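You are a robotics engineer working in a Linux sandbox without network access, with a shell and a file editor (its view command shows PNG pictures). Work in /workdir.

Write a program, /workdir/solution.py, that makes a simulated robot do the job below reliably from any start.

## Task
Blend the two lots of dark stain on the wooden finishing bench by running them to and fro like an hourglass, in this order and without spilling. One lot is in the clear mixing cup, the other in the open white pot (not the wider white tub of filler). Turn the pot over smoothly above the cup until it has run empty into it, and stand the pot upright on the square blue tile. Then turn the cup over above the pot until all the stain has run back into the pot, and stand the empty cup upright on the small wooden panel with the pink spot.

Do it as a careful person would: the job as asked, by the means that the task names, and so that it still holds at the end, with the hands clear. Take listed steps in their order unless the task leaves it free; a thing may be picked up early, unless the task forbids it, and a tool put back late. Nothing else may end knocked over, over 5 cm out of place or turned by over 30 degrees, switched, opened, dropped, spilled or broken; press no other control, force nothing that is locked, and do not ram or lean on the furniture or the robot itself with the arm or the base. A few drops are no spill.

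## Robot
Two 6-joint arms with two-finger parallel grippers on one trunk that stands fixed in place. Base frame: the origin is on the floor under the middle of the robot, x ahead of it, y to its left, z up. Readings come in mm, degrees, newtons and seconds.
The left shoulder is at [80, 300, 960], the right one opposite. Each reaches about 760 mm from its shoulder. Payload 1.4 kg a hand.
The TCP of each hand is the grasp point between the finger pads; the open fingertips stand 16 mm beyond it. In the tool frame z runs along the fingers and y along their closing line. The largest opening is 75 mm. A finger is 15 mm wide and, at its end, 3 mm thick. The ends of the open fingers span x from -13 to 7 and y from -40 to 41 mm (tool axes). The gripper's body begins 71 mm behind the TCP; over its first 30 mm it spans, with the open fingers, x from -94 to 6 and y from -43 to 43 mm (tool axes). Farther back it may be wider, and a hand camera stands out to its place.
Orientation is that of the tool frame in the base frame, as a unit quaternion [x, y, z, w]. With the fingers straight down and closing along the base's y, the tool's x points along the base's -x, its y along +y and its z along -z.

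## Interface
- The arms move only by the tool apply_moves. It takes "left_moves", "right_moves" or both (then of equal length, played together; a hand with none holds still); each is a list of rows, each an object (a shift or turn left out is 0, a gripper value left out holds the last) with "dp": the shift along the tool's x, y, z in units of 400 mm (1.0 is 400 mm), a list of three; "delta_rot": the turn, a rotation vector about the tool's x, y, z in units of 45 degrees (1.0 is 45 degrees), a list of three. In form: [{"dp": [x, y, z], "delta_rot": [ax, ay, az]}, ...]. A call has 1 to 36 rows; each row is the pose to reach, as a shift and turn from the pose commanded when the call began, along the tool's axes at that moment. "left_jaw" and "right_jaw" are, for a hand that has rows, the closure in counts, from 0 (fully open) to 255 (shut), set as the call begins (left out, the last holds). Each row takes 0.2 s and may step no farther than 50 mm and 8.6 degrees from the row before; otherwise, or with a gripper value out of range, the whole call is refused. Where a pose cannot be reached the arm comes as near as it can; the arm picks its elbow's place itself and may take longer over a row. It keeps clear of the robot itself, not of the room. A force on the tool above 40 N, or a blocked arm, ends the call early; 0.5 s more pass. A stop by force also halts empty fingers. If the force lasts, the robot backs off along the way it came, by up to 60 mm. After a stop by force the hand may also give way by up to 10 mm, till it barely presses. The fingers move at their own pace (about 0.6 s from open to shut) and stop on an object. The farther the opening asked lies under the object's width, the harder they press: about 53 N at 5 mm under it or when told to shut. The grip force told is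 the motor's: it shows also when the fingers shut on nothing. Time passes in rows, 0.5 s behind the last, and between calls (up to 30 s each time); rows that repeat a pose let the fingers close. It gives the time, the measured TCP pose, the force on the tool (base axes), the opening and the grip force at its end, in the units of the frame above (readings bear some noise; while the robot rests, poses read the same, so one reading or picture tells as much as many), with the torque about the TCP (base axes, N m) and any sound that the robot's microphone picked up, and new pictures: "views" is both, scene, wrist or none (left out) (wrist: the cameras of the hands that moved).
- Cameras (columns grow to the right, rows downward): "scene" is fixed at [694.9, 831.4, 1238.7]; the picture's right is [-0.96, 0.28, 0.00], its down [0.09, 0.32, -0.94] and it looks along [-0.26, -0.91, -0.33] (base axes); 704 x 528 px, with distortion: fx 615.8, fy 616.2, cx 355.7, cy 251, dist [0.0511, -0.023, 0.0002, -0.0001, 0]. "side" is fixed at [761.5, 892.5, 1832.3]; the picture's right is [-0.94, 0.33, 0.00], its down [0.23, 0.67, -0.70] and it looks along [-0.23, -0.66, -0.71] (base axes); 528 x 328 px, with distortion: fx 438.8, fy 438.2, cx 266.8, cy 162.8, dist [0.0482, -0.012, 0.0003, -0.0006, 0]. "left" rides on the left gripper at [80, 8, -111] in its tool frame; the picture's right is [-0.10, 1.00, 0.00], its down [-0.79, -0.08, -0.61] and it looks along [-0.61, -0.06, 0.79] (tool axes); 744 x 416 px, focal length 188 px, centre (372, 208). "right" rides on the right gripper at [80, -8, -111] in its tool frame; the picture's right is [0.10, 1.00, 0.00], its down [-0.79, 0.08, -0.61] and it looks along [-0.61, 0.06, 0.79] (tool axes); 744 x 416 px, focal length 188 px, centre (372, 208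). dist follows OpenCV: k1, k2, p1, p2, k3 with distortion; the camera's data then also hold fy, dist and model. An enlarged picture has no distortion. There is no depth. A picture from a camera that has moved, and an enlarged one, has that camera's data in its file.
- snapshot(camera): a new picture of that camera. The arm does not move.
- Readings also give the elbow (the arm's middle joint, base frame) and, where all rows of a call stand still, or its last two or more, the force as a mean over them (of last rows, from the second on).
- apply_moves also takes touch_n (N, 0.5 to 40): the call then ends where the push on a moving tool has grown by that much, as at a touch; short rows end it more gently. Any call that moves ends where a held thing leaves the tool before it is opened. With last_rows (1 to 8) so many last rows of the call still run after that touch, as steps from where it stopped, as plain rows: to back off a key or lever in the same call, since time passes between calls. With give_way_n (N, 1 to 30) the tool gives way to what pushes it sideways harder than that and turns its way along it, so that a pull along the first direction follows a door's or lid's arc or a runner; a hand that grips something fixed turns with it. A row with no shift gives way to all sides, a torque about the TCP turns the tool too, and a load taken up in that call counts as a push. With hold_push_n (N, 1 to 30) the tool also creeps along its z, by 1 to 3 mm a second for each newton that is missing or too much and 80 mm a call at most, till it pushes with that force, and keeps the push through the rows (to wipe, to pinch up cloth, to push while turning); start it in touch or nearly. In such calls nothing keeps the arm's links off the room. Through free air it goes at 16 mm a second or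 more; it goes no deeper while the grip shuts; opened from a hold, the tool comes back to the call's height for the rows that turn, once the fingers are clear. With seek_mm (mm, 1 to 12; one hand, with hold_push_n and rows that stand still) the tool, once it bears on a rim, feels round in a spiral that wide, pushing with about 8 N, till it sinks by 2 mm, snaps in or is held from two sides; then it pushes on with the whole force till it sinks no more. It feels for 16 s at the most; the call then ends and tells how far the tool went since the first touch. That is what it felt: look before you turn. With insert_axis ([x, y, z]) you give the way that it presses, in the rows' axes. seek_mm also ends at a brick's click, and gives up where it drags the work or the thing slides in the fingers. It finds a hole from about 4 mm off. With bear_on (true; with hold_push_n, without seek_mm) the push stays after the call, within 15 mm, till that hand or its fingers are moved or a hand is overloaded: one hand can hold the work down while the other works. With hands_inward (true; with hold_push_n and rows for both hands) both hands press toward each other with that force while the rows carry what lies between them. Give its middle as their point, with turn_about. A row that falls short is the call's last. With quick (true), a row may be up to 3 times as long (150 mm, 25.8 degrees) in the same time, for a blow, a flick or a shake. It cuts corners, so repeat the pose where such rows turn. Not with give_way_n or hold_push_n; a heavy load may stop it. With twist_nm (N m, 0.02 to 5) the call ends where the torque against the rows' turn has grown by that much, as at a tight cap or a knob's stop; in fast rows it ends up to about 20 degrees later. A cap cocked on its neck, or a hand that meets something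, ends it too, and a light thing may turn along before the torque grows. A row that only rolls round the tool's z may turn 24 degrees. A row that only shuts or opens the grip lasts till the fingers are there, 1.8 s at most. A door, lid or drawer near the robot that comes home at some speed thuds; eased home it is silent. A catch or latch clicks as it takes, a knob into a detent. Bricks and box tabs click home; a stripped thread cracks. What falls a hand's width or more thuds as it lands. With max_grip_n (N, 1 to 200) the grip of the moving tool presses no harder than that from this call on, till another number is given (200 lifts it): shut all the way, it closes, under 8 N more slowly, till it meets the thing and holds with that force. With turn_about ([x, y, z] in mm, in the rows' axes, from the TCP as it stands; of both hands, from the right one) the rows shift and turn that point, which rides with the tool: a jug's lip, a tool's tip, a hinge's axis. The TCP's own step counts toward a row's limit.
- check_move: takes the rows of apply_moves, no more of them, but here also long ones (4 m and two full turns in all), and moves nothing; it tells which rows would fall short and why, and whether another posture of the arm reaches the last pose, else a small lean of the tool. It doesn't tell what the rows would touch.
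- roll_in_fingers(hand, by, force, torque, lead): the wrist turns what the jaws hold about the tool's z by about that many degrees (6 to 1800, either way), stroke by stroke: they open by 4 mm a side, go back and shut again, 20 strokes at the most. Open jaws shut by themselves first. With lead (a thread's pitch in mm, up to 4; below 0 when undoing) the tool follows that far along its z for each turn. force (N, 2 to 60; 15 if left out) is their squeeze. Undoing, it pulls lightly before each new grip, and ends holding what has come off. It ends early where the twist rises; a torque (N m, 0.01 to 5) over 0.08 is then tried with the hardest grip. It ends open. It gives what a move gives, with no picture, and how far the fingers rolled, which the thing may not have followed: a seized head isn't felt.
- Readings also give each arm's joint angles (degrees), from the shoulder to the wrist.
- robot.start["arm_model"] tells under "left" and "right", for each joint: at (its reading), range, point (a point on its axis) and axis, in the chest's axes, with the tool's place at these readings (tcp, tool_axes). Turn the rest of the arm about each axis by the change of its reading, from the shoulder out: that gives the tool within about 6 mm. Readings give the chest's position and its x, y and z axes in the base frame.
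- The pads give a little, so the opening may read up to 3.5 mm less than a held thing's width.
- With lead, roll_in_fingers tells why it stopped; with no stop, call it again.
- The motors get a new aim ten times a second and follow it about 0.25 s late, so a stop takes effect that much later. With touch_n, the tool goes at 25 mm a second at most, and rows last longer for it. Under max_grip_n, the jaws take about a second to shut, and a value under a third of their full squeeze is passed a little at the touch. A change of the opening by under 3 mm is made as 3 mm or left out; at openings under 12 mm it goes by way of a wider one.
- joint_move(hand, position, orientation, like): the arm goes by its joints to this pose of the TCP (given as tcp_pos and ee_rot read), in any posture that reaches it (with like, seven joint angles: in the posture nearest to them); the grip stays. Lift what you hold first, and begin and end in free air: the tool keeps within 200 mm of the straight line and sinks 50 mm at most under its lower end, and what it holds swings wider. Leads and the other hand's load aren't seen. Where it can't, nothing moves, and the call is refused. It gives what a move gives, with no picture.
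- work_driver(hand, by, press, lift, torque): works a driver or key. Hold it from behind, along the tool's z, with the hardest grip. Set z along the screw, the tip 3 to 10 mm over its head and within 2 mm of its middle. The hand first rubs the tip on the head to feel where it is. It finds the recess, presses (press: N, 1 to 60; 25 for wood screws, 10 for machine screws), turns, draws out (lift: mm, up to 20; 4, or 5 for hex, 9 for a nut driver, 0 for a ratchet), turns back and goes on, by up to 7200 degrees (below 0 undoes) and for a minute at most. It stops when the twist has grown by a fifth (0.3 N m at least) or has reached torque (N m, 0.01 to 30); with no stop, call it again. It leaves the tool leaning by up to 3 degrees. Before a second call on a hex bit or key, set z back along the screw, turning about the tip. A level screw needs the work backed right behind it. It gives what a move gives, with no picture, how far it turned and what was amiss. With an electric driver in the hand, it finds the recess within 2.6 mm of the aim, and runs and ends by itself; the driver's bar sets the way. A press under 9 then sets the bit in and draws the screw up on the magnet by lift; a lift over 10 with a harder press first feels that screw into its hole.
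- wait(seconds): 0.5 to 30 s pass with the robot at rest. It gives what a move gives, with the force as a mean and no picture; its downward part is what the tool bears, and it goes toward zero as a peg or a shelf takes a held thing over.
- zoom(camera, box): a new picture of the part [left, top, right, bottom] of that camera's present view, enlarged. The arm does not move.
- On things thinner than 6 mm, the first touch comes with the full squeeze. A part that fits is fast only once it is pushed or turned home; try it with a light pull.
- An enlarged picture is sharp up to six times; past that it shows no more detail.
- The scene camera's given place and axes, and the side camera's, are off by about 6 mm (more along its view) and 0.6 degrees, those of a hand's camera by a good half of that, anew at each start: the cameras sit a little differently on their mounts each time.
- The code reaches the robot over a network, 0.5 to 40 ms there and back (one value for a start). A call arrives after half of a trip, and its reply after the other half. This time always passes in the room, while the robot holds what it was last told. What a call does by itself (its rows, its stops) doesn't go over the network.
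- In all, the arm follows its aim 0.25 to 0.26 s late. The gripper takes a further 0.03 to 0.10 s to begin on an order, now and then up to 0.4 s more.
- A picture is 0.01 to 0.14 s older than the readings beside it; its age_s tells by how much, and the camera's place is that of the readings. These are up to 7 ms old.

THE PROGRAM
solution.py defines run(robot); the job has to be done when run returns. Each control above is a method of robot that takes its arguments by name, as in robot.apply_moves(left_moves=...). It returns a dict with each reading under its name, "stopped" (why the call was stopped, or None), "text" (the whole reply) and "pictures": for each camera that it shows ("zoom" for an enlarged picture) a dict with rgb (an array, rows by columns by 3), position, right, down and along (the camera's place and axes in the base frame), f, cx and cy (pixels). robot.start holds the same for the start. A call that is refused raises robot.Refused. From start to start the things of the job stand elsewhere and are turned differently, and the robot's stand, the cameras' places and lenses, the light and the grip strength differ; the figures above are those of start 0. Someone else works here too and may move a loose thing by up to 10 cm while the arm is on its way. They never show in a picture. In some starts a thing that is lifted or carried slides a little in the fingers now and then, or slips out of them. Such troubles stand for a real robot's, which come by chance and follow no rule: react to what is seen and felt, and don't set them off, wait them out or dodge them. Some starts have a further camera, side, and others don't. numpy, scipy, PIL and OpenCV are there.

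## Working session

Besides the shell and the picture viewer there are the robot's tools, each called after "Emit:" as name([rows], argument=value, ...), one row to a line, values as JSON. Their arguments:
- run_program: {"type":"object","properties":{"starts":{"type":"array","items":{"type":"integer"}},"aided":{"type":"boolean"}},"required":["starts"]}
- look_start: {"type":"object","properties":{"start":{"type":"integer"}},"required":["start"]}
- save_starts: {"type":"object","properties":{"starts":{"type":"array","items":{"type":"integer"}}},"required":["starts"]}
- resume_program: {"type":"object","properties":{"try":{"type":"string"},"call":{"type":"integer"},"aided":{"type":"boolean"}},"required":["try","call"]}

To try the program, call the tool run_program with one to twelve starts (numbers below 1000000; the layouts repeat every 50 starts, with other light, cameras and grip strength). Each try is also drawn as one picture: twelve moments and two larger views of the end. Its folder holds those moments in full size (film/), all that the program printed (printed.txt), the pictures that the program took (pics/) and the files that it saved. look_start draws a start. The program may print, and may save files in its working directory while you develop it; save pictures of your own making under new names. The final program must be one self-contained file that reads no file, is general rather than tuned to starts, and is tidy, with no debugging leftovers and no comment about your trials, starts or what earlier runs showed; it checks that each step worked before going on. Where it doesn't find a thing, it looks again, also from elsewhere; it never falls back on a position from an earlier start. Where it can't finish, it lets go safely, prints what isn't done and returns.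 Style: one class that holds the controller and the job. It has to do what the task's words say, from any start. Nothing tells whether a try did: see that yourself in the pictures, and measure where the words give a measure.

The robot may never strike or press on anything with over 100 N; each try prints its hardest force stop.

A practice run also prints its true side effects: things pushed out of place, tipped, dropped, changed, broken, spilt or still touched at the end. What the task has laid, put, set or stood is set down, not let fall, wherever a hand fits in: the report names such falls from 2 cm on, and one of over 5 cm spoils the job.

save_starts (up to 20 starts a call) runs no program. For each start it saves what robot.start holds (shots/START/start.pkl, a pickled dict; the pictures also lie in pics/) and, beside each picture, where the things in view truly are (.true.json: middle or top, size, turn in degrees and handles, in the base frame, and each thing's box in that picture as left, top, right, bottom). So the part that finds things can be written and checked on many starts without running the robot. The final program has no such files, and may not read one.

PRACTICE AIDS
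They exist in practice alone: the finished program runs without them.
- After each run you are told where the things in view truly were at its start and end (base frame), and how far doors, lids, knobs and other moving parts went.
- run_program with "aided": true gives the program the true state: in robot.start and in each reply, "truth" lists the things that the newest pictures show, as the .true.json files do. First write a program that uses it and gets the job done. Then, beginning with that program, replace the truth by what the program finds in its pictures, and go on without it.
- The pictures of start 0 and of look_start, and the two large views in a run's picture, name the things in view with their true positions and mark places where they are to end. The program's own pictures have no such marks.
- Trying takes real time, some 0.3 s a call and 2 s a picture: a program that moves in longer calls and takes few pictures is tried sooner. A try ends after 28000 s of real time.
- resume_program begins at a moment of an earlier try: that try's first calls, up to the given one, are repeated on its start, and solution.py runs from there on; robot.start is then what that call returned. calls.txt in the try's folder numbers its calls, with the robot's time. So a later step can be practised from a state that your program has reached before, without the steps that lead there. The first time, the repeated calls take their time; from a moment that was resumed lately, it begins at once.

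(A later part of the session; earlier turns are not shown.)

```bash
cd /workdir; sed -n 1,480p core.py
```

```text
"""Blend two lots of stain: pot into cup, pot onto the tile, cup into pot, cup onto the panel.

Both vessels are wider than the jaws open, so they are pinched by the wall and tipped with the grip on top.
The arms are read some degrees off, so one Kalman filter follows the arms' offsets, the cameras' mounts, the
places of the things and the seat of the held vessel, from their outlines in all cameras.
Units are mm, degrees and newtons; poses are 4 x 4 matrices in the base frame.
"""
import math

import cv2
import numpy as np
from numpy.linalg import inv, norm
from scipy.ndimage import maximum_filter
from scipy.spatial.transform import Rotation

X, Y, Z = np.eye(3)

# The arms.
HANDS = {'left': 1, 'right': -1}
SHOULDER = {hand: np.array([60.0, 300.0 * s, 960.0]) for hand, s in HANDS.items()}
JOINT_RANGE = np.array([[-148, 173], [-88, 118], [2, 175], [-88, 88], [2, 178], [-118, 118]], float)
UPPER_ARM, FOREARM, ELBOW_STRAIGHT = 264.0, math.hypot(245, 60), math.degrees(math.atan2(60, 245))
TOOL_AHEAD = np.array([[0.0, 0, 1], [0, 1, 0], [-1, 0, 0]])
FRICTION = np.array([0.2, 0.62, 0.58, 0.5, 0.28, 0.22])  # degrees that each joint trails its command
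STIFFNESS = np.array([80.0, 80, 80, 10, 10, 10])         # N m per radian
JAW_OPEN, JAW_SHUT, OPENING = 130, 255, 37.0

# The things: outline (radius at foot and top, height), the room they take, and their weight.
BENCH = 850.0
THINGS = {
    'tub': dict(foot=63.3, top=64.3, height=100.0, radius=64.0, tall=100.0),
    'can': dict(foot=31.8, top=31.8, height=48.0, radius=32.0, tall=180.0, raised=3.0),  # by its blue band
    'pot': dict(foot=40.8, top=45.2, height=100.0, radius=45.0, tall=100.0, weight=1.05),
    'cup': dict(foot=32.7, top=43.9, height=90.0, radius=44.0, tall=90.0, weight=0.6),
    'tile': dict(half=49.4, height=7.0, radius=71.0, tall=7.0),
    'panel': dict(foot=21.2, top=21.2, height=0.01, radius=97.0, tall=18.0, raised=18.0),  # by its pink spot
}
# Their colours against the bench's wood: least and most warmth, brightness and greenness.
WHITE = ((-0.34, -0.5, -0.06), (-0.11, 0.6, 0.05))
TINTS = {'tub': WHITE, 'pot': WHITE, 'can': ((-2, -2, -0.2), (-0.7, 0, 0.1)), 'cup': ((-0.4, -4, -0.1), (0, 0.05, 0.05)),
         'tile': ((-0.6, -0.2, -0.1), (-0.25, 0.8, 0.03)), 'panel': ((-0.2, -0.5, -0.4), (0.08, 0.4, -0.11))}
VESSELS, GOALS = ('pot', 'cup'), ('tile', 'panel')
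LOT_WEIGHT = 0.5

# The job.
GRIPS = [(side, slant) for slant in (32, 26, 20, 15) for side in (1, -1)]
GRIP_DEPTH, CARRY_HEIGHT = 6.0, 62.0
SAFE_TILT, LEAST_TILT, FULL_TILT = 24.0, 106.0, 130.0
COMFORT = 0.5
PROBE = 0.01


def rot(axis, degrees):
    return cv2.Rodrigues(axis * math.radians(degrees))[0]


def frame(turn=np.eye(3), place=(0, 0, 0)):
    pose = np.eye(4)
    pose[:3, :3], pose[:3, 3] = turn, place
    return pose


def shifted(pose, by):
    return frame(pose[:3, :3], pose[:3, 3] + by)


def carried(pose, points):
    """Points given in a frame (or a stack of frames), in the frame's parent."""
    return points @ np.swapaxes(pose[..., :3, :3], -1, -2) + pose[..., None, :3, 3]


def nudge(step):
    """The poses for rows of [rotation vector, shift]."""
    step = np.asarray(step, float)
    poses = np.zeros(step.shape[:-1] + (4, 4))
    poses[..., :3, :3] = Rotation.from_rotvec(np.radians(step[..., :3])).as_matrix()
    poses[..., :3, 3], poses[..., 3, 3] = step[..., 3:], 1
    return poses


def step_between(start, end):
    """[rotation vector, shift] from one pose to another, in the axes of the first."""
    change = inv(start) @ end
    turn = np.degrees(Rotation.from_matrix(change[..., :3, :3]).as_rotvec())
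    return np.concatenate([turn, change[..., :3, 3]], -1)


def line(start, end, mm, degrees, gentle=False):
    """Poses from start (left out) to end, in steps of at most the given size."""
    step = step_between(start, end)
    count = max(norm(step[3:]) / mm, norm(step[:3]) / degrees)
    count = max(1, math.ceil(count * (1.5 if gentle else 1)))
    share = np.arange(1, count + 1) / count
    if gentle:
        share = share * share * (3 - 2 * share)
    return list(start @ nudge(share[:, None] * step))


def pointing(heading, slant):
    """The tool's orientation with the fingers along a heading and slanting down."""
    return rot(Z, heading) @ rot(Y, slant) @ TOOL_AHEAD


def arm_chain(hand, q):
    """The tool's pose, and the joints' places and axes, at these joint angles."""
    s = HANDS[hand]
    links = ((SHOULDER[hand], -s * Z, q[0]), ((20, 0, 0), Y, q[1]), ((0, 0, 264), Y, q[2] - 90),
             ((245, 0, 60), Y, q[3]), ((74, 0, 0), s * Z, q[4] - 90), ((0, 0, 0), -s * X, q[5]))
    turn, place, places, axes = np.eye(3), np.zeros(3), [], []
    for offset, axis, angle in links:
        place = place + turn @ offset
        places.append(place)
        axes.append(turn @ axis)
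        turn = turn @ rot(axis, angle)
    return frame(turn @ TOOL_AHEAD, place + turn @ (166.3, 0, -44)), np.array(places), np.array(axes)


def tool_at(hand, q):
    return arm_chain(hand, q)[0]


def joints_for(hand, tool):
    """The joint angles for a pose of the tool; out of reach, those with the elbow straight."""
    s, turn = HANDS[hand], tool[:3, :3]
    wrist = tool[:3, 3] - 166.3 * turn[:, 2] - 44 * turn[:, 0] - SHOULDER[hand]
    swing = math.degrees(math.atan2(wrist[1], wrist[0]))
    rest = rot(Z, -swing) @ turn @ TOOL_AHEAD.T
    pitch, yaw = math.atan2(-rest[2, 0], rest[0, 0]), math.asin(np.clip(rest[1, 0], -1, 1))
    roll = math.atan2(-rest[1, 2], rest[1, 1])
    out, up = math.hypot(*wrist[:2]) - 20 - 74 * math.cos(pitch), wrist[2] + 74 * math.sin(pitch)
    cosine = (out ** 2 + up ** 2 - UPPER_ARM ** 2 - FOREARM ** 2) / (2 * UPPER_ARM * FOREARM)
    bend = math.acos(max(-1.0, min(1.0, cosine)))
    lean = math.atan2(out, up) - math.atan2(FOREARM * math.sin(bend), UPPER_ARM + FOREARM * math.cos(bend))
    lean, elbow = math.degrees(lean), math.degrees(bend) + ELBOW_STRAIGHT
    return np.array([-s * swing, lean, elbow, math.degrees(pitch) - lean - elbow + 90,
                     90 + s * math.degrees(yaw), -s * math.degrees(roll)])


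def block(xs, ys, zs):
    return np.array([(x, y, z) for x in xs for y in ys for z in zs], float)


def hand_parts(opening):
    """Convex parts of a hand as points in the tool frame: fingers, rail, motor, wrist and camera."""
    fingers = [np.vstack([block((low, 7), (s * opening / 2, s * (opening / 2 + thick)), (z,))
                          for z, low, thick in ((16, -9, 3), (-8, -20, 9), (-30, -40, 19), (-52, -85, 30))])
               for s in (1, -1)]
    return fingers + [block((-94, -44, 6), (-45, -22, 0, 22, 45), (-55, -75, -95)),
                      block((-132, -100), (-34, 0, 34), (-105, -140, -180)),
                      block((-78, -44, -10), (-34, 0, 34), (-101, -135, -170, -200)),
                      np.vstack([block((25, 50, 100), (-20, 0, 20), (-120,)), block((82,), (-20, 0, 20), (-104, -138))])]


HAND_POINTS = np.vstack(hand_parts(OPENING))


def tube(start, end, radius=42.0):
    """Points round a link of the arm."""
    ball = np.vstack([np.eye(3), -np.eye(3), block((-.58, .58), (-.58, .58), (-.58, .58))]) * radius
    return (np.linspace(start, end, 2 + int(norm(end - start) // 70))[:, None] + ball).reshape(-1, 3)


def body(thing):
    """Points on a round thing's wall, in its own frame."""
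    shape = THINGS[thing]
    angle, share = (a.ravel() for a in np.meshgrid(np.arange(20) * math.pi / 10, np.linspace(0, 1, 9)))
    radius = shape['foot'] + (shape['top'] - shape['foot']) * share
    return np.stack([radius * np.cos(angle), radius * np.sin(angle), shape['tall'] * share], 1)


def outline(thing, eye, count):
    """Points and tangents of a thing's outline seen from each eye, all in the thing's frame."""
    shape, along = THINGS[thing], (np.arange(count) + 0.5) / count
    height = shape['height']
    if 'half' in shape:
        normal = np.repeat([X, Y, -X, -Y], count, 0)
        tangent = np.cross(Z, normal)
        points = shape['half'] * (normal + 0.92 * np.tile(2 * along - 1, 4)[:, None] * tangent)
        points = points + np.where(eye @ normal.T > shape['half'], 0, height)[..., None] * Z
        return points, np.broadcast_to(tangent, points.shape)
    flare, eye_height = (shape['top'] - shape['foot']) / height, eye[:, 2:]
    bearing = np.arctan2(eye[:, 1:2], eye[:, :1])
    near = np.arccos(np.clip((shape['foot'] + flare * eye_height) / np.hypot(eye[:, :1], eye[:, 1:2]), -1, 1))
    near_arc, far_arc = near * (2 * along - 1), math.pi + (math.pi - near) * (2 * along - 1)
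    angle = bearing + np.hstack([np.where(eye_height > 0, near_arc, far_arc), near + 0 * along,
                                 np.where((eye_height > height) & (thing != 'can'), far_arc, near_arc), -near + 0 * along])
    z = height * np.concatenate([0 * along, along, 0 * along + 1, along[::-1]]) + 0 * angle
    cos, sin, radius = np.cos(angle), np.sin(angle), shape['foot'] + flare * z
    tangent = np.where(np.repeat([False, True, False, True], count)[:, None],
                       np.stack([flare * cos, flare * sin, 1 + 0 * z], -1), np.stack([-sin, cos, 0 * z], -1))
    return np.stack([radius * cos, radius * sin, z], -1), tangent


def pixels(view, points):
    """Where points of the camera's frame show in its picture."""
    depth = np.maximum(points[..., 2], 1.0)
    x, y = points[..., 0] / depth, points[..., 1] / depth
    if 'dist' in view:
        k1, k2, p1, p2, k3 = view['dist']
        r2 = np.minimum(x * x + y * y, 1.0)
        gain = 1 + r2 * (k1 + r2 * (k2 + r2 * k3))
        x, y = (x * gain + 2 * p1 * x * y + p2 * (r2 + 2 * x * x),
                y * gain + 2 * p2 * x * y + p1 * (r2 + 2 * y * y))
    return np.stack([view['f'] * x + view['cx'], view.get('fy', view['f']) * y + view['cy']], -1)


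def sample(image, where):
    """The image's values at pixels of any array shape; outside of it, zero."""
    flat = np.clip(where.reshape(-1, 2), -9, 9999).astype(np.float32)
    padded = np.vstack([flat, np.zeros((-len(flat) % 512, 2), np.float32)]).reshape(-1, 512, 2)
    values = cv2.remap(image, padded, None, cv2.INTER_LINEAR).reshape((-1,) + image.shape[2:])
    return values[:len(flat)].reshape(where.shape[:-1] + image.shape[2:])


def colours(rgb):
    """Warmth, brightness and greenness on a log scale, so that their steps don't depend on the light."""
    r, g, b = np.moveaxis(np.log(cv2.GaussianBlur(rgb.astype(np.float32), (0, 0), 0.8) + 10), -1, 0)
    return np.stack([r - b, (r + g + b) / 3, g - (r + b) / 2], -1)


def contrast(thing, step):
    """How well a step of colour, outside less inside, suits the edge of a thing; 1 is a clear edge."""
    warm, bright, green = np.moveaxis(step, -1, 0)
    if thing in ('pot', 'tub'):
        return np.maximum(np.abs(warm) / 0.2, np.abs(bright) / 0.6)
    if thing == 'cup':
        return np.maximum(warm, 0) / 0.12 + np.maximum(bright, 0) / 0.5
    return green / 0.15 if thing == 'panel' else warm / 0.4


def contour(view, thing, poses, count):
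    """For poses of a thing in a camera's frame: its outline's points, their pixels, outward normals,
    pixels per mm, and whether each is in sight."""
    points, tangents = outline(thing, inv(poses)[:, :3, 3], count)
    ahead = carried(poses, points)
    where = pixels(view, ahead)
    run = pixels(view, carried(poses, points + tangents)) - where
    normal = run[..., ::-1] * (1, -1) / (norm(run, axis=-1, keepdims=True) + 1e-9)
    normal *= np.sign((normal * (where - where.mean(1, keepdims=True))).sum(-1, keepdims=True))
    in_sight = (ahead[..., 2] > 40) & (sample(view['free'][thing], where) > norm(ahead, axis=-1) - 20)
    return points, where, normal, view['f'] / np.maximum(ahead[..., 2], 40), in_sight


def match(view, thing, poses, slack, wood=None):
    """How well a picture shows a thing at each pose, give or take slack: 1 clearly, 0 hidden, below 0 not."""
    _, where, normal, scale, in_sight = contour(view, thing, poses, 6)
    gap = np.maximum(1.5, slack * scale)[..., None] * normal
    inner = sample(view['colours'], where - gap)
    edge = np.clip(contrast(thing, sample(view['colours'], where + gap) - inner), 0, 1)
    if wood is not None:
        tint = inner - wood
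        edge *= np.maximum(0, 1 - norm((tint - np.clip(tint, *TINTS[thing])) / (0.1, 0.5, 0.06), axis=-1))
    return ((edge - 0.35) * in_sight).mean(1) / 0.65


def edges(view, thing, where, normal, reach):
    """How far along each normal, within reach pixels, the picture has the thing's edge, and how clear that is."""
    steps = np.linspace(-1, 1, 25)
    offsets, half = reach[:, None] * steps, np.maximum(1.0, reach / 7)[:, None]
    outer, inner = (sample(view['colours'], where[:, None] + (offsets + side)[..., None] * normal[:, None])
                    for side in (half, -half))
    edge = np.maximum(contrast(thing, outer - inner), 0).reshape(4, -1, len(steps))
    edge = (edge + (edge[:, np.r_[0, :edge.shape[1] - 1]] + edge[:, np.r_[1:edge.shape[1], -1]]) / 2) / 2
    edge = edge.reshape(offsets.shape)
    best = (np.sqrt(edge) * np.exp(-steps ** 2 / 2)).argmax(1)[:, None]
    peak, middle = np.take_along_axis(edge, best, 1), np.take_along_axis(offsets, best, 1)
    weight = np.maximum(edge - 0.6 * peak, 1e-9) * (np.abs(offsets - middle) <= 1.5 * half)
    return (weight * offsets).sum(1) / weight.sum(1), np.minimum(peak[:, 0], 1)


def cover(free, view, points):
    """Enter a convex body, given in the camera's frame, in a map of how far each pixel sees."""
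    points = points[points[:, 2] > 12]
    if len(points) > 3:
        hull = cv2.convexHull(np.clip(pixels(view, points), -4000, 4000).astype(np.int32))
        mask = cv2.fillConvexPoly(np.zeros(free.shape, np.uint8), hull, 1)
        cv2.polylines(mask, [hull], True, 1, 5)
        np.minimum(free, norm(points, axis=1).min(), out=free, where=mask > 0)


def seat_for(vessel, side, slant):
    """A vessel's pose in the tool frame when its left (side 1) or right wall is pinched at a slant."""
    shape = THINGS[vessel]
    flare = math.degrees(math.atan2(shape['top'] - shape['foot'], shape['height']))
    return inv(frame(rot(X, -side * flare) @ pointing(0, slant),
                     (4, side * (shape['top'] - 3.5), shape['height'] - GRIP_DEPTH)))


def side_of(seat):
    return -1 if seat[1, 3] > 0 else 1


def lifted(pose, height=CARRY_HEIGHT):
    """An upright vessel's pose raised, and drawn back so far that the arm needn't stretch for it."""
    return shifted(pose, height * (Z - 0.35 * pose[:3, 0]))


def pouring(vessel, side, mouth, heading, spin, short, tilt):
    """A vessel's pose at a tilt, with its lip over another's mouth and its wall clear of that rim."""
    shape, share = THINGS[vessel], min(1.0, tilt / 120)
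    tipped = rot(Z, heading) @ rot(X, side * tilt)
    lip = tipped @ (0, -side * shape['top'], shape['height'])
    place = mouth - lip + rot(Z, heading) @ (-short * max(0.0, 1 - tilt / 45), side * (22 - 10 * share), 0)
    wall = carried(frame(tipped, place), body(vessel))
    lowest = wall[norm(wall[:, :2] - mouth[:2], axis=1) < 58, 2].min()
    return frame(tipped @ rot(Z, side * spin * share), place + Z * max(24.0, 17 + mouth[2] - lowest))


def park_pose(hand):
    """Above the bench's front edge, where the hand is out of the way and its camera sees the whole bench."""
    return frame(pointing(-28 * HANDS[hand], 52), (400, 300 * HANDS[hand], 1130))


def best_of(options):
    return max(options, key=lambda option: option[0])


class StainBlender:
    """Drives the robot, keeps track of the things on the bench, and does the job."""

    def __init__(self, robot):
        self.robot, self.readings = robot, robot.start
        self.cameras = list(robot.start['pictures'])
        self.random = np.random.default_rng(0)

        self.command = {hand: self.read_pose(hand) for hand in HANDS}
        self.sliding = {hand: np.zeros(6) for hand in HANDS}  # the way each joint last went
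        self.trailing = {hand: np.zeros(6) for hand in HANDS}  # what friction and load don't explain
        self.parked = set()
        self.held = self.holder = self.seat = None
        self.lots = {'pot': 1, 'cup': 1}

        spreads = {hand: (1.0, 1.3, 1.3, 1.8, 1.6, 2.5) for hand in HANDS}
        for camera in self.cameras:
            spreads[camera, 'mount'] = (0.4, 0.4, 0.4, 2, 2, 3) if camera in HANDS else (0.6, 0.6, 0.6, 5, 5, 9)
        spreads.update({thing: (15, 15, 10) for thing in THINGS}, seat=(1,) * 6)
        ends = np.cumsum([len(spread) for spread in spreads.values()])
        self.at = {name: slice(end - len(spreads[name]), end) for name, end in zip(spreads, ends)}
        self.state = np.zeros(ends[-1])
        self.doubt = np.diag(np.concatenate(list(spreads.values())) ** 2.0)
        self.level = {}   # the height of each known thing's foot
        self.shown = {}   # how clearly the last pictures showed each
        self.wood = {}    # the bench's colour in each camera
        self.views = []

    # Where things are.

    def read_pose(self, hand):
        return frame(Rotation.from_quat(self.readings[hand + '_ee_rot']).as_matrix(), self.readings[hand + '_tcp_pos'])

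    def joints(self, hand):
        return np.delete(self.readings[hand + '_joint angles'], 2)

    def tool(self, hand):
        return tool_at(hand, self.joints(hand) + self.state[self.at[hand]])

    def seat_now(self):
        """The held vessel's pose in the tool frame, with its x turned to the fingers."""
        seat = nudge(self.state[self.at['seat']]) @ self.seat
        across = np.cross(seat[:3, 2], Z)
        across /= norm(across)
        return frame(np.stack([np.cross(across, seat[:3, 2]), across, seat[:3, 2]], 1), seat[:3, 3])

    def place_of(self, thing):
        if thing == self.held:
            return (self.tool(self.holder) @ self.seat_now())[:3, 3]
        return np.append(self.state[self.at[thing]][:2], self.level[thing])

    def top_of(self, thing):
        return np.append(self.place_of(thing)[:2], THINGS[thing]['tall'] + (BENCH if thing in GOALS else self.level[thing]))

    def level_at(self, thing, place):
        """The height of a thing's foot if it stood at this place."""
        if thing in VESSELS:
            for goal in GOALS:
                if goal in self.level and norm(place[:2] - self.place_of(goal)[:2]) < 55:
                    return self.top_of(goal)[2]
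        return BENCH + THINGS[thing].get('raised', 0)

    def reset(self, name, value, spread):
        """Start the filter's entry afresh."""
        at = self.at[name]
        self.state[at], self.doubt[at, :], self.doubt[:, at] = value, 0, 0
        self.loosen(name, spread)

    def loosen(self, name, spread):
        self.doubt[self.at[name], self.at[name]] += np.diag(np.square(spread))

    def poses(self, states):
        """The poses of all cameras and known things for each of these states of the filter."""
        tools = {hand: np.array([tool_at(hand, self.joints(hand) + offsets) for offsets in states[:, self.at[hand]]])
                 for hand in HANDS}
        poses = {}
        for view in self.views:
            name, pose = view['name'], view['pose']
            if name in HANDS:
                pose = tools[name] @ inv(tool_at(name, self.joints(name))) @ pose
            poses[name] = pose @ nudge(states[:, self.at[name, 'mount']])
        for thing, level in self.level.items():
            x, y, turn = states[:, self.at[thing]].T
            poses[thing] = nudge(np.stack([0 * x, 0 * x, turn, x, y, 0 * x + level], 1))
        if self.held:
            poses[self.held] = tools[self.holder] @ nudge(states[:, self.at['seat']]) @ self.seat
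        return poses

    # Seeing.

    def look(self):
        """Take pictures with all cameras and bring the filter up to date."""
        self.readings = self.robot.wait(seconds=0.5)
        self.views = []
        for name in self.cameras:
            picture = self.robot.snapshot(camera=name)['pictures'][name]
            axes = np.stack([picture['right'], picture['down'], picture['along']], 1)
            self.views.append(dict(picture, name=name, colours=colours(picture['rgb']), free={},
                                   pose=frame(Rotation.from_matrix(axes).as_matrix(), picture['position'])))
        self.take_in()

    def take_in(self):
        for hand in HANDS:
            self.loosen(hand, (0.15, 0.2, 0.2, 0.3, 0.25, 0.3))
        for thing in self.level:
            self.loosen(thing, (1, 1, 1))
        self.loosen('seat', (2.5, 2.5, 2.5, 2, 1, 2))
        slack = {view['name']: 10 if self.level else 45 if view['name'] in HANDS else 22 for view in self.views}
        self.mask_arms()
        for thing in THINGS:
            self.mask_things(thing)
            if thing != self.held:
                self.search(thing, slack)
        for thing in self.level:
            self.mask_things(thing)
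        self.fit()

    def mask_arms(self):
        """Note for each picture how far each pixel sees past the arms."""
        poses, parts = self.poses(self.state[None]), []
        for hand in HANDS:
            tool, places, _ = arm_chain(hand, self.joints(hand) + self.state[self.at[hand]])
            parts += [(hand, carried(tool, part)) for part in hand_parts(self.readings[hand + '_width'])[:-1]]
            parts += [(hand, tube(places[k], places[k + 1])) for k in (1, 2, 3)]
        for view in self.views:
            free = np.zeros(view['rgb'].shape[:2], np.float32)
            free[3:-3, 3:-3] = 1e4
            for _, points in parts:
                cover(free, view, carried(inv(poses[view['name']][0]), points))
            view['past arms'] = free
            bench = carried(inv(poses[view['name']][0]), block(range(540, 760, 10), range(-300, 300, 10), (BENCH,)))
            bench = pixels(view, bench[bench[:, 2] > 40])
            bench = bench[sample(free, bench) > 5e3] if len(bench) else bench
            if view['name'] not in self.wood and len(bench) > 200:
                self.wood[view['name']] = np.median(sample(view['colours'], bench), 0)

    def mask_things(self, thing):
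        """Note for each picture how far each pixel sees past the arms and past all tall things but this one."""
        poses = self.poses(self.state[None])
        for view in self.views:
            view['free'][thing] = free = view['past arms'].copy()
            for other in self.level:
                if other != thing and other not in GOALS:
                    cover(free, view, carried(inv(poses[view['name']][0]) @ poses[other][0], body(other)))

    def scan(self, thing, slack, middle, reach):
        """Where the pictures together show a thing best within reach of a place, and how clearly."""
        pitch, poses = 7.0, self.poses(self.state[None])
        turns = np.arange(0, 90, 15) if thing == 'tile' else [0]
        grid = np.stack(np.meshgrid(*(m + pitch * np.arange(-(r // pitch), r // pitch + 1) for m, r in zip(middle, reach)),
                                    turns, indexing='ij'), -1)
        x, y, turn = grid.reshape(-1, 3).T
        level = np.full(len(x), self.level_at(thing, np.zeros(2)))
        total = np.zeros(grid.shape[:3])
        for other in self.level:
            if other in (thing, self.held):
                continue
            apart = np.hypot(x - self.place_of(other)[0], y - self.place_of(other)[1])
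            if thing in VESSELS and other in GOALS:
                level[apart < 55] = self.top_of(other)[2]
            elif not (thing in GOALS and other in VESSELS):
                total -= 9 * (apart < 65).reshape(total.shape)
        candidates = nudge(np.stack([0 * x, 0 * x, turn, x, y, level], 1))
```

```bash
cd /workdir; sed -n 480,970p core.py
```

```text
        candidates = nudge(np.stack([0 * x, 0 * x, turn, x, y, level], 1))
        for view in self.views:
            score = np.concatenate([match(view, thing, inv(poses[view['name']][0]) @ batch, 5.0, self.wood.get(view['name']))
                                    for batch in np.array_split(candidates, 1 + len(x) // 8000)]).reshape(total.shape)
            size = 2 * int(slack[view['name']] // pitch) + 1
            score = np.maximum(score, -0.15)
            total += 0.9 * maximum_filter(score, (size, size, 1)) + 0.1 * score
        return grid.reshape(-1, 3)[total.argmax()], total.max()

    def search(self, thing, slack):
        """Find a thing that is unknown, or no longer where it was."""
        needed = 0.4
        if thing in self.level:
            was = self.place_of(thing)[:2]
            needed = max(needed, 1.15 * self.scan(thing, slack, was, (7, 7))[1] + 0.15)
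            place, clear = self.scan(thing, slack, was, (140, 140))
            if norm(place[:2] - was) < 12:
                return
        else:
            place, clear = self.scan(thing, slack, (640, 60), (220, 520))
        if clear > needed:
            self.reset(thing, place, (12, 12, 8))
            self.level[thing] = self.level_at(thing, place)

    def align(self, view, thing, relative):
        """The pose, among those that the filter allows, at which one picture shows a thing best."""
        slope = step_between(relative[0], relative[1:]) / PROBE
        root = np.linalg.cholesky(slope.T @ self.doubt @ slope + 1e-4 * np.eye(6))
        best = np.zeros(6)
        for count, spread, slack in ((700, 1.4, 7.0), (250, 0.5, 4.0), (150, 0.2, 2.0)):
            tries = best + spread * self.random.normal(size=(count, 6)) * np.linspace(0, 1, count)[:, None] ** 0.3
            score = match(view, thing, relative[0] @ nudge(tries @ root.T), slack)
            k = (score - 0.004 * (tries ** 2).sum(1)).argmax()
            best = tries[k]
        return relative[:1] @ nudge(root @ best), score[k]

    def fit(self):
        """Update the filter by the outlines in all pictures: first by the clear ones, then by all that agree."""
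        prior, sureness = self.state.copy(), inv(self.doubt)
        probes = np.vstack([0 * prior, PROBE * np.eye(len(prior))])
        pairs = [(view, thing) for view in self.views for thing in self.level]
        seeds = {}
        for turn, reach_mm in enumerate((3, 3, 3, 4, 3, 2.5, 2)):
            poses = self.poses(self.state + probes)
            normal_matrix, pull = sureness.copy(), sureness @ (prior - self.state)
            for k, (view, thing) in enumerate(pairs):
                relative = inv(poses[view['name']]) @ poses[thing]
                if turn == 0:
                    seeds[k] = self.align(view, thing, relative)
                guess, score = seeds[k] if turn < 3 else (relative[:1], match(view, thing, relative[:1], 4.0)[0])
                if score < (0.3 if turn < 3 else 0.05) and (thing, view['name']) != (self.held, self.holder):
                    continue
                points, where, normal, scale, in_sight = (a[0] for a in contour(view, thing, guess, 12))
                reach = 1.0 + reach_mm * scale
                offset, clear = edges(view, thing, where, normal, reach)
                along = ((pixels(view, carried(relative, points)) - where) * normal).sum(-1)
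                miss, slope = offset - along[0], (along[1:] - along[0]).T / PROBE
                weight = in_sight * clear / (0.8 + 2 * scale ** 2)
                weight = weight / (1 + (miss / (reach * (4.0, 1.5, 0.8, 0.4)[min(turn, 3)])) ** 2)
                normal_matrix += slope.T @ (weight[:, None] * slope)
                pull += slope.T @ (weight * miss)
            self.state += np.linalg.solve(normal_matrix, pull)
        self.doubt = inv(normal_matrix)
        poses = self.poses(self.state[None])
        self.shown = {thing: {view['name']: match(view, thing, inv(poses[view['name']]) @ poses[thing], 3.0)[0]
                              for view in self.views} for thing in self.level}

    # Moving.

    def sag(self, hand, q):
        """How far the held vessel bends each joint's spring."""
        if hand != self.holder:
            return 0.0
        tool, places, axes = arm_chain(hand, q)
        middle = (tool @ self.seat @ (0, 0, 40, 1))[:3]
        weight = THINGS[self.held]['weight'] + LOT_WEIGHT * self.lots[self.held]
        return np.degrees((np.cross(middle - places, weight * Z) * axes).sum(1) / 1000 / STIFFNESS)

    def send(self, hand, poses, **options):
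        """Command poses, one to a row. A call that ends early raises InterruptedError."""
        for first in range(0, len(poses), 36):
            rows = np.array(poses[first:first + 36])
            options[hand + '_moves'] = [dict(delta_rot=list(step[:3] / 45), dp=list(step[3:] / 400))
                                        for step in step_between(self.command[hand], rows)]
            self.readings, self.command[hand] = self.robot.apply_moves(**options), rows[-1]
            if self.readings['stopped'] or norm(self.read_pose(hand)[:3, 3] - rows[-1][:3, 3]) > 60:
                self.command[hand] = self.read_pose(hand)
                raise InterruptedError(self.readings['stopped'] or f'the {hand} arm fell short')

    def follow(self, hand, path, learn=0.8, **options):
        """Take the tool through true poses, leading each soft joint by its friction and its load."""
        self.parked.discard(hand)
        q, rows = self.joints(hand), [self.command[hand]]
        for pose in path:
            before, q = q, joints_for(hand, pose) - self.state[self.at[hand]]
            self.sliding[hand] = np.clip(self.sliding[hand] + (q - before) / 0.08, -1, 1)
            lead = q + FRICTION * self.sliding[hand] + self.sag(hand, q) + self.trailing[hand]
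            lead = np.clip(lead, JOINT_RANGE[:, 0] + 1.5, JOINT_RANGE[:, 1] - 1.5)
            lead[2] = max(lead[2], ELBOW_STRAIGHT + 5)
            rows += line(rows[-1], tool_at(hand, lead), 46, 8)
        self.send(hand, rows[1:], **options)
        self.trailing[hand] = np.clip(self.trailing[hand] + learn * (q - self.joints(hand)), -2.5, 2.5)

    def glide(self, hand, corners, mm=None, **options):
        """Go straight from corner to corner, easing into and out of each."""
        mm = mm or (20 if hand == self.holder else 35)
        corners = [self.tool(hand)] + list(corners)
        path = [pose for start, end in zip(corners, corners[1:]) for pose in line(start, end, mm, mm / 6, gentle=True)]
        self.trailing[hand] *= 0.6
        self.follow(hand, path + path[-1:], **options)

    def settle(self, hand, pose, within=2.0):
        """Close in on a pose that the tool has nearly reached."""
        for _ in range(4):
            miss = step_between(self.tool(hand), pose)
            if norm(miss[3:]) < within and norm(miss[:3]) < within / 2:
                return
            self.follow(hand, line(self.tool(hand), pose, 6, 1.5) + [pose])

    def travel(self, hand, end, **options):
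        """Take the tool to a pose by a way that is clear, over things or nearer to the robot."""
        start, load = self.tool(hand), self.load(hand)
        enough = min(0.8, self.ease(hand, [start, end], load) - 0.05)
        ways = []
        for rise, back in ((None, 0), (0, 0), (0, 50), (55, 0), (55, 50), (0, 110), (55, 110), (135, 60), (135, 150)):
            corners = [start, end]
            if rise is not None:
                level = max(start[2, 3], end[2, 3], min(start[2, 3], end[2, 3]) + rise)
                corners[1:1] = [shifted(pose, (level - pose[2, 3]) * Z + back * self.inward(hand, pose[:3, 3]))
                                for pose in corners]
            poses = [pose for a, b in zip(corners, corners[1:]) for pose in line(a, b, 20, 8)]
            ways.append((self.ease(hand, poses, load), corners[1:]))
            if ways[-1][0] >= max(enough, 0.1):
                break
        ease, corners = best_of(ways)
        if ease < min(enough, 0):
            raise RuntimeError(f'there is no clear way for the {hand} hand')
        self.glide(hand, corners, **options)

    def work_jaws(self, hand, counts):
        self.send(hand, [self.command[hand]] * 5, **{hand + '_jaw': counts})

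    def park(self, hand):
        if hand not in self.parked:
            self.travel(hand, park_pose(hand))
            self.parked.add(hand)

    def raise_hands(self):
        """From the start, lift both hands in front of the bench and turn their cameras to it."""
        for hand in HANDS:
            q = self.joints(hand)
            corners = [q, joints_for(hand, frame(pointing(0, 80), (min(350, self.tool(hand)[0, 3]), 300 * HANDS[hand], 1020))),
                       joints_for(hand, park_pose(hand))]
            self.follow(hand, [tool_at(hand, q) for a, b in zip(corners, corners[1:]) for q in np.linspace(a, b, 9)[1:]],
                        learn=0, **{hand + '_jaw': JAW_OPEN})
            self.parked.add(hand)

    # Planning. An ease of 1 leaves ample room and reach; 0 or less can't be done.

    @staticmethod
    def inward(hand, place):
        way = (SHOULDER[hand] - place) * (1, 1, 0)
        return way / norm(way)

    def heading(self, hand, place, side):
        """The heading at which the arm points straight at that side of a vessel."""
        out = place - SHOULDER[hand]
        return math.degrees(math.atan2(out[1], out[0]) + side * math.asin(42 / norm(out[:2])))

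    def load(self, hand):
        return carried(self.seat_now(), body(self.held)) if hand == self.holder else None

    def joint_ease(self, hand, tool):
        q = joints_for(hand, tool) - self.state[self.at[hand]]
        if (q < JOINT_RANGE[:, 0] + 4).any() or (q > JOINT_RANGE[:, 1] - 4).any():
            return -1.0
        return (q[2] - ELBOW_STRAIGHT - 7) / 28

    def room(self, hand, points, but=()):
        """The ease left by the least gap between points and the bench, the things on it and the other hand."""
        other = park_pose('left' if hand == 'right' else 'right')[:3, 3]
        posts = [(other[:2] - (35, 0), 100, other[2] - 30, 2000)]
        posts += [(self.place_of(thing)[:2], THINGS[thing]['radius'], BENCH, self.top_of(thing)[2])
                  for thing in self.level if thing != self.held and thing not in but]
        x, y, z = points.reshape(-1, 3).T
        gaps = [np.maximum(np.hypot(x - middle[0], y - middle[1]) - radius, np.maximum(low - z, z - high)).min()
                for middle, radius, low, high in posts]
        return (min(z.min() - BENCH, *gaps) - 4) / 24

    def ease(self, hand, tools, load=None, but=(), load_but=()):
        """The ease of these poses of the tool, with a load given as points in the tool frame."""
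        least = min(1.0, *(self.joint_ease(hand, tool) for tool in tools))
        if least > 0:
            wrists = [tube(*arm_chain(hand, joints_for(hand, tool))[1][3:5]) for tool in tools]
            least = min(least, self.room(hand, np.vstack([*carried(np.array(tools), HAND_POINTS), *wrists]), but))
            if load is not None:
                least = min(least, self.room(hand, carried(np.array(tools), load), but + load_but))
        return least

    def plan_stand(self, hand, vessel, seat, place):
        """The ease and the best pose for taking or standing a vessel at a place."""
        options = []
        for offset in (0, -12, 12, -24, 24, -36, 36):
            pose = frame(rot(Z, self.heading(hand, place, side_of(seat)) + offset), place)
            ease = self.ease(hand, [pose @ inv(seat), lifted(pose) @ inv(seat)], but=(vessel,))
            options.append((ease * (1 - 0.004 * abs(offset)), pose))
            if ease >= 1:
                break
        return best_of(options)

    def plan_pour(self, hand, vessel, seat, receiver):
        """The ease of pouring into a receiver, the last tilt, and the way to do it (see pouring)."""
        side, mouth = side_of(seat), self.top_of(receiver)
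        short = np.clip(norm((mouth - SHOULDER[hand])[:2]) - 590, 0, 50)
        options = [(-1.0, 0, None)]
        for offset in (0, -15, 15, -30, 30):
            for spin in (-12, -27):
                way = (self.heading(hand, mouth, side) + offset, spin, short)
                tilts = [tilt for tilt in np.arange(LEAST_TILT, FULL_TILT + 1, 3)
                         if self.joint_ease(hand, pouring(vessel, side, mouth, *way, tilt) @ inv(seat)) > 0]
                if tilts:
                    tools = [pouring(vessel, side, mouth, *way, tilt) @ inv(seat) for tilt in np.linspace(0, tilts[-1], 8)]
                    ease = self.ease(hand, tools, carried(seat, body(vessel)), (vessel,), (receiver,))
                    options.append((min(ease, (tilts[-1] - 100) / 14) * (1 + 0.006 * (tilts[-1] - FULL_TILT)), tilts[-1], way))
        return best_of(options)

    def plan_grip(self, hand, vessel, places, receiver=None):
        """The ease and the best seat for standing a vessel at all these places and pouring into a receiver."""
        best = (-1.0, None)
        for side, slant in GRIPS:
            seat, favour = seat_for(vessel, side, slant), 1 - 0.018 * (GRIPS[0][1] - slant)
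            if favour > best[0]:
                ease = min(self.plan_stand(hand, vessel, seat, place)[0] for place in places)
                if receiver and ease > max(0, best[0] / favour):
                    ease = min(ease, self.plan_pour(hand, vessel, seat, receiver)[0])
                best = best_of([best, (ease * favour, seat)])
        return best

    def nearest_hand(self, thing):
        return min(HANDS, key=lambda hand: norm(self.place_of(thing) - SHOULDER[hand]))

    def free_places(self, vessel):
        """Bare places on the bench between the arms, no nearer to its edge than other things stand; best first."""
        others = [thing for thing in self.level if thing != vessel]
        front = min(self.place_of(thing)[0] - THINGS[thing]['foot'] for thing in self.level
                    if thing not in GOALS and thing != self.held and self.level[thing] < BENCH + 5)
        places = block(front + THINGS[vessel]['foot'] + np.arange(0, 180, 20), np.arange(-200, 201, 20), (BENCH,))
        gap = np.min([norm((places - self.place_of(thing))[:, :2], axis=1) - THINGS[thing]['radius'] - THINGS[vessel]['radius']
                      + (25 if thing in GOALS else 0) for thing in others], 0)
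        far = np.max([norm((places - SHOULDER[hand])[:, :2], axis=1) for hand in HANDS], 0)
        chosen = []
        for k in np.argsort(far - np.minimum(gap, 60)):
            if gap[k] > 22 and all(norm(places[k] - place) > 35 for place in chosen) and self.is_bare(places[k], vessel):
                chosen.append(places[k])
        return chosen[:10]

    def is_bare(self, place, vessel):
        """Whether the last pictures show nothing but wood round a place, as far as they show it."""
        patch = block(range(-48, 49, 12), range(-48, 49, 12), (0,))
        patch, poses, odd = place + patch[norm(patch, axis=1) < 55], self.poses(self.state[None]), []
        for view in self.views:
            if view['name'] in self.wood:
                ahead = carried(inv(poses[view['name']][0]), patch)
                where = pixels(view, ahead)[(ahead[:, 2] > 40) & (sample(view['free']['tile'], pixels(view, ahead)) > 5e3)]
                if len(where) > len(patch) / 2:
                    tint = sample(view['colours'], where) - self.wood[view['name']]
                    odd.append((np.abs(tint) > (0.14, 0.7, 0.08)).any(1).mean())
        return not odd or min(odd) < 0.15

    def plan_move(self, vessel, later):
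        """The ease, hand, seat and free place for moving a vessel so that later(), asked with it there, is easy."""
        here, was = self.place_of(vessel), self.state[self.at[vessel]].copy()
        hand = self.holder or self.nearest_hand(vessel)
        options = [(-1.0, hand, None, None)]
        for rank, place in enumerate(self.free_places(vessel)):
            if self.held:
                ease, seat = self.plan_stand(hand, vessel, self.seat_now(), place)[0], None
            else:
                ease, seat = self.plan_grip(hand, vessel, [here, place])
            if ease > max(0, best_of(options)[0]):
                held, self.held, level = self.held, None, self.level[vessel]
                self.state[self.at[vessel]][:2], self.level[vessel] = place[:2], BENCH
                options.append((min(ease, later()) * (1 - 0.02 * rank), hand, seat, place))
                self.held, self.state[self.at[vessel]], self.level[vessel] = held, was, level
        return best_of(options)

    # Handling.

    def viewpoint(self, hand, pose):
        """A pose of the tool above and before a standing vessel, from which its camera sees all of it."""
        heading = math.degrees(math.atan2(pose[1, 0], pose[0, 0]))
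        options = []
        for back in range(90, 300, 30):
            for up in (200, 245):
                tool = frame(pointing(heading, 48), pose[:3, 3] + up * Z - back * pose[:3, 0])
                options.append((self.ease(hand, [tool]), tool))
                if options[-1][0] > 0.7:
                    return tool
        return best_of(options)[1]

    def in_view(self, thing):
        return thing in self.level and sum(np.maximum(list(self.shown[thing].values()), 0)) > 0.25

    def find(self, *things):
        """Make sure that the last pictures show these things; else look again from other places."""
        for x, y, z, heading in ((400, 300, 1130, -28), (430, 170, 1130, -10), (440, 250, 1180, -50), (450, 330, 1100, 0), None):
            pass

    def check_hold(self):
        """Raise InterruptedError if the vessel is no longer between the fingers."""
        if self.readings[self.holder + '_width'] < 0.8:
            raise InterruptedError(f'the {self.held} has left the fingers')

    def unmoved(self, thing, place):
        """Look, and tell whether a thing is still about where it was."""
        self.look()
        if self.held:
            self.check_hold()
        return thing is None or norm((self.place_of(thing) - place)[:2]) < 20

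    def pick_up(self, hand, vessel, seat):
        """Pinch a vessel's wall and lift it. False if it has to be planned anew."""
        for other in HANDS:
            if other != hand:
                self.park(other)
        place = self.place_of(vessel)
        pose = self.plan_stand(hand, vessel, seat, place)[1]
        self.travel(hand, self.viewpoint(hand, pose))
        if not self.unmoved(vessel, place):
            return False
        pose[:3, 3] = place = self.place_of(vessel)
        self.travel(hand, lifted(pose, 44) @ inv(seat))
        if not self.unmoved(vessel, place):
            return False
        pose[:3, 3] = self.place_of(vessel)
        self.settle(hand, lifted(pose, 36) @ inv(seat), 3.0)
        self.glide(hand, [pose @ inv(seat)], mm=10)
        self.settle(hand, pose @ inv(seat))
        self.work_jaws(hand, JAW_SHUT)
        self.held, self.holder, self.seat = vessel, hand, inv(self.tool(hand)) @ pose
        self.reset('seat', 0, (3, 3, 3, 3, 3, 3))
        self.unmoved(None, None)
        self.glide(hand, [lifted(pose) @ inv(self.seat_now())], mm=12)
        return self.unmoved(None, None)

    def let_go(self):
        """Open the fingers; the vessel is taken to stand below where it was held."""
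        hand, vessel, place = self.holder, self.held, self.place_of(self.held)
        self.held = self.holder = None
        self.reset(vessel, (*place[:2], 0), (5, 5, 1))
        self.level[vessel] = self.level_at(vessel, place)
        self.work_jaws(hand, JAW_OPEN)
        self.trailing[hand] *= 0

    def set_down(self, goal=None, place=None):
        """Stand the held vessel on a goal or on a place of the bench. False if it has to be planned anew."""
        hand, vessel = self.holder, self.held
        place = self.top_of(goal) if goal else place
        pose = self.plan_stand(hand, vessel, self.seat_now(), place)[1]
        self.travel(hand, lifted(pose) @ inv(self.seat_now()))
        for height in (14, 6):
            if not self.unmoved(goal, place):
                self.glide(hand, [lifted(pose) @ inv(self.seat_now())])
                return False
            pose[:3, 3] = place = self.top_of(goal) if goal else place
            self.glide(hand, [shifted(pose, height * Z) @ inv(self.seat_now())], mm=12)
            self.settle(hand, shifted(pose, height * Z) @ inv(self.seat_now()))
        for depth in range(0, 25, 4):
            self.follow(hand, [shifted(pose, (over - depth) * Z) @ inv(self.seat_now()) for over in (2, 0, 0)], learn=0)
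            if self.place_of(vessel)[2] > place[2] - depth + 3.5:
                break
        self.let_go()
        self.glide(hand, [shifted(self.tool(hand), 50 * (Z - 0.35 * pose[:3, 0]))], mm=14)
        self.travel(hand, self.viewpoint(hand, pose))
        self.look()
        return True

    def pour(self, receiver):
        """Turn the held vessel over above the receiver till it is empty. False if it has to be planned anew."""
        hand, vessel, mouth = self.holder, self.held, self.top_of(receiver)
        _, last_tilt, way = self.plan_pour(hand, vessel, self.seat_now(), receiver)

        def tipped(tilts):
            return [pouring(vessel, side_of(seat), mouth, *way, tilt) @ inv(seat) for tilt in tilts]

        seat = self.seat_now()
        self.travel(hand, tipped([0])[0])
        for start, tilt in ((0, 0), (0, SAFE_TILT)):
            self.follow(hand, tipped([*np.arange(start, tilt, 3), tilt, tilt]))
            if not self.unmoved(receiver, mouth):
                self.follow(hand, tipped([*np.arange(tilt, 0, -3), 0]))
                return False
            mouth, seat = self.top_of(receiver), self.seat_now()
            self.settle(hand, tipped([tilt])[0], 3.0)
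        while self.joint_ease(hand, tipped([last_tilt])[0]) <= 0 and last_tilt > 95:
            last_tilt -= 1
        pace = np.cumsum(np.minimum(1, np.minimum(np.arange(1, 37), np.arange(36, 0, -1)) / 3))
        self.follow(hand, tipped(SAFE_TILT + (last_tilt - SAFE_TILT) * pace / pace[-1]), learn=0)
        self.readings = self.robot.wait(seconds=3)
        self.unmoved(None, None)
        self.lots[receiver], self.lots[vessel] = self.lots[receiver] + self.lots[vessel], 0
        self.follow(hand, tipped([*np.arange(last_tilt, 0, -4.5), 0, 0]))
        return True

    # The job.

    def move_aside(self, vessel, later):
        """Stand a vessel on a free place from which later() is easy."""
        ease, hand, seat, place = self.plan_move(vessel, later)
        if ease <= 0:
            raise RuntimeError(f'the {vessel} can be brought to no place from where the job goes on')
        if self.held or self.pick_up(hand, vessel, seat):
            self.set_down(place=place)

    def empty_into(self, vessel, receiver):
        """Take one step toward pouring a vessel into the other; True once that is done."""
        hand = self.nearest_hand('tile')

        def stands():
            return [self.place_of(vessel)] + [self.top_of('tile')] * (vessel == 'pot')

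        def taking():
            return self.plan_grip(hand, vessel, stands())[0]

        def whole():
            return self.plan_grip(hand, vessel, stands(), receiver)[0]

        def filling():
            return max(self.plan_pour(hand, vessel, seat_for(vessel, *grip), receiver)[0] for grip in GRIPS[:4])

        if self.held:
            if self.plan_pour(self.holder, vessel, self.seat_now(), receiver)[0] > 0:
                return self.pour(receiver)
            self.move_aside(vessel, taking)
            return False
        ease, seat = self.plan_grip(hand, vessel, stands(), receiver)
        if ease < COMFORT:
            moves = [(vessel, whole)]
            if receiver == 'cup':
                moves += [(receiver, whole), (receiver, filling), (vessel, taking)]
            for thing, later in moves:
                if self.plan_move(thing, later)[0] > max(later(), 0) + 0.15 and later() < COMFORT:
                    self.move_aside(thing, later)
                    return False
        if ease <= 0:
            raise RuntimeError(f'the {vessel} cannot be taken and poured from where the things stand')
        self.pick_up(hand, vessel, seat)
        return False

    def stand_on(self, vessel, goal):
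        """Take one step toward standing a vessel on its goal; True once it is seen there."""
        hand = self.nearest_hand(goal)

        def plan():
            return self.plan_grip(hand, vessel, [self.place_of(vessel), self.top_of(goal)])

        if self.held:
            if self.plan_stand(self.holder, vessel, self.seat_now(), self.top_of(goal))[0] > (0 if hand == self.holder else 0.3):
                self.set_down(goal)
                return False
        elif norm((self.place_of(vessel) - self.place_of(goal))[:2]) < 16:
            return True
        elif plan()[0] > 0:
            self.pick_up(hand, vessel, plan()[1])
            return False
        self.move_aside(vessel, lambda: plan()[0])
        return False

    def carry_out(self, step, *things):
        for _ in range(14):
            try:
                if step(*things):
                    return
            except InterruptedError as trouble:
                print('Interrupted:', trouble)
                raise RuntimeError(str(trouble))
        raise RuntimeError('it did not work in many attempts')

    def run(self):
        self.raise_hands()
        self.look()
        self.carry_out(self.empty_into, 'pot', 'cup')
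        self.carry_out(self.stand_on, 'pot', 'tile')
        self.carry_out(self.empty_into, 'cup', 'pot')
        self.carry_out(self.stand_on, 'cup', 'panel')
        for hand in HANDS:
            self.park(hand)


def run(robot):
    StainBlender(robot).run()
```

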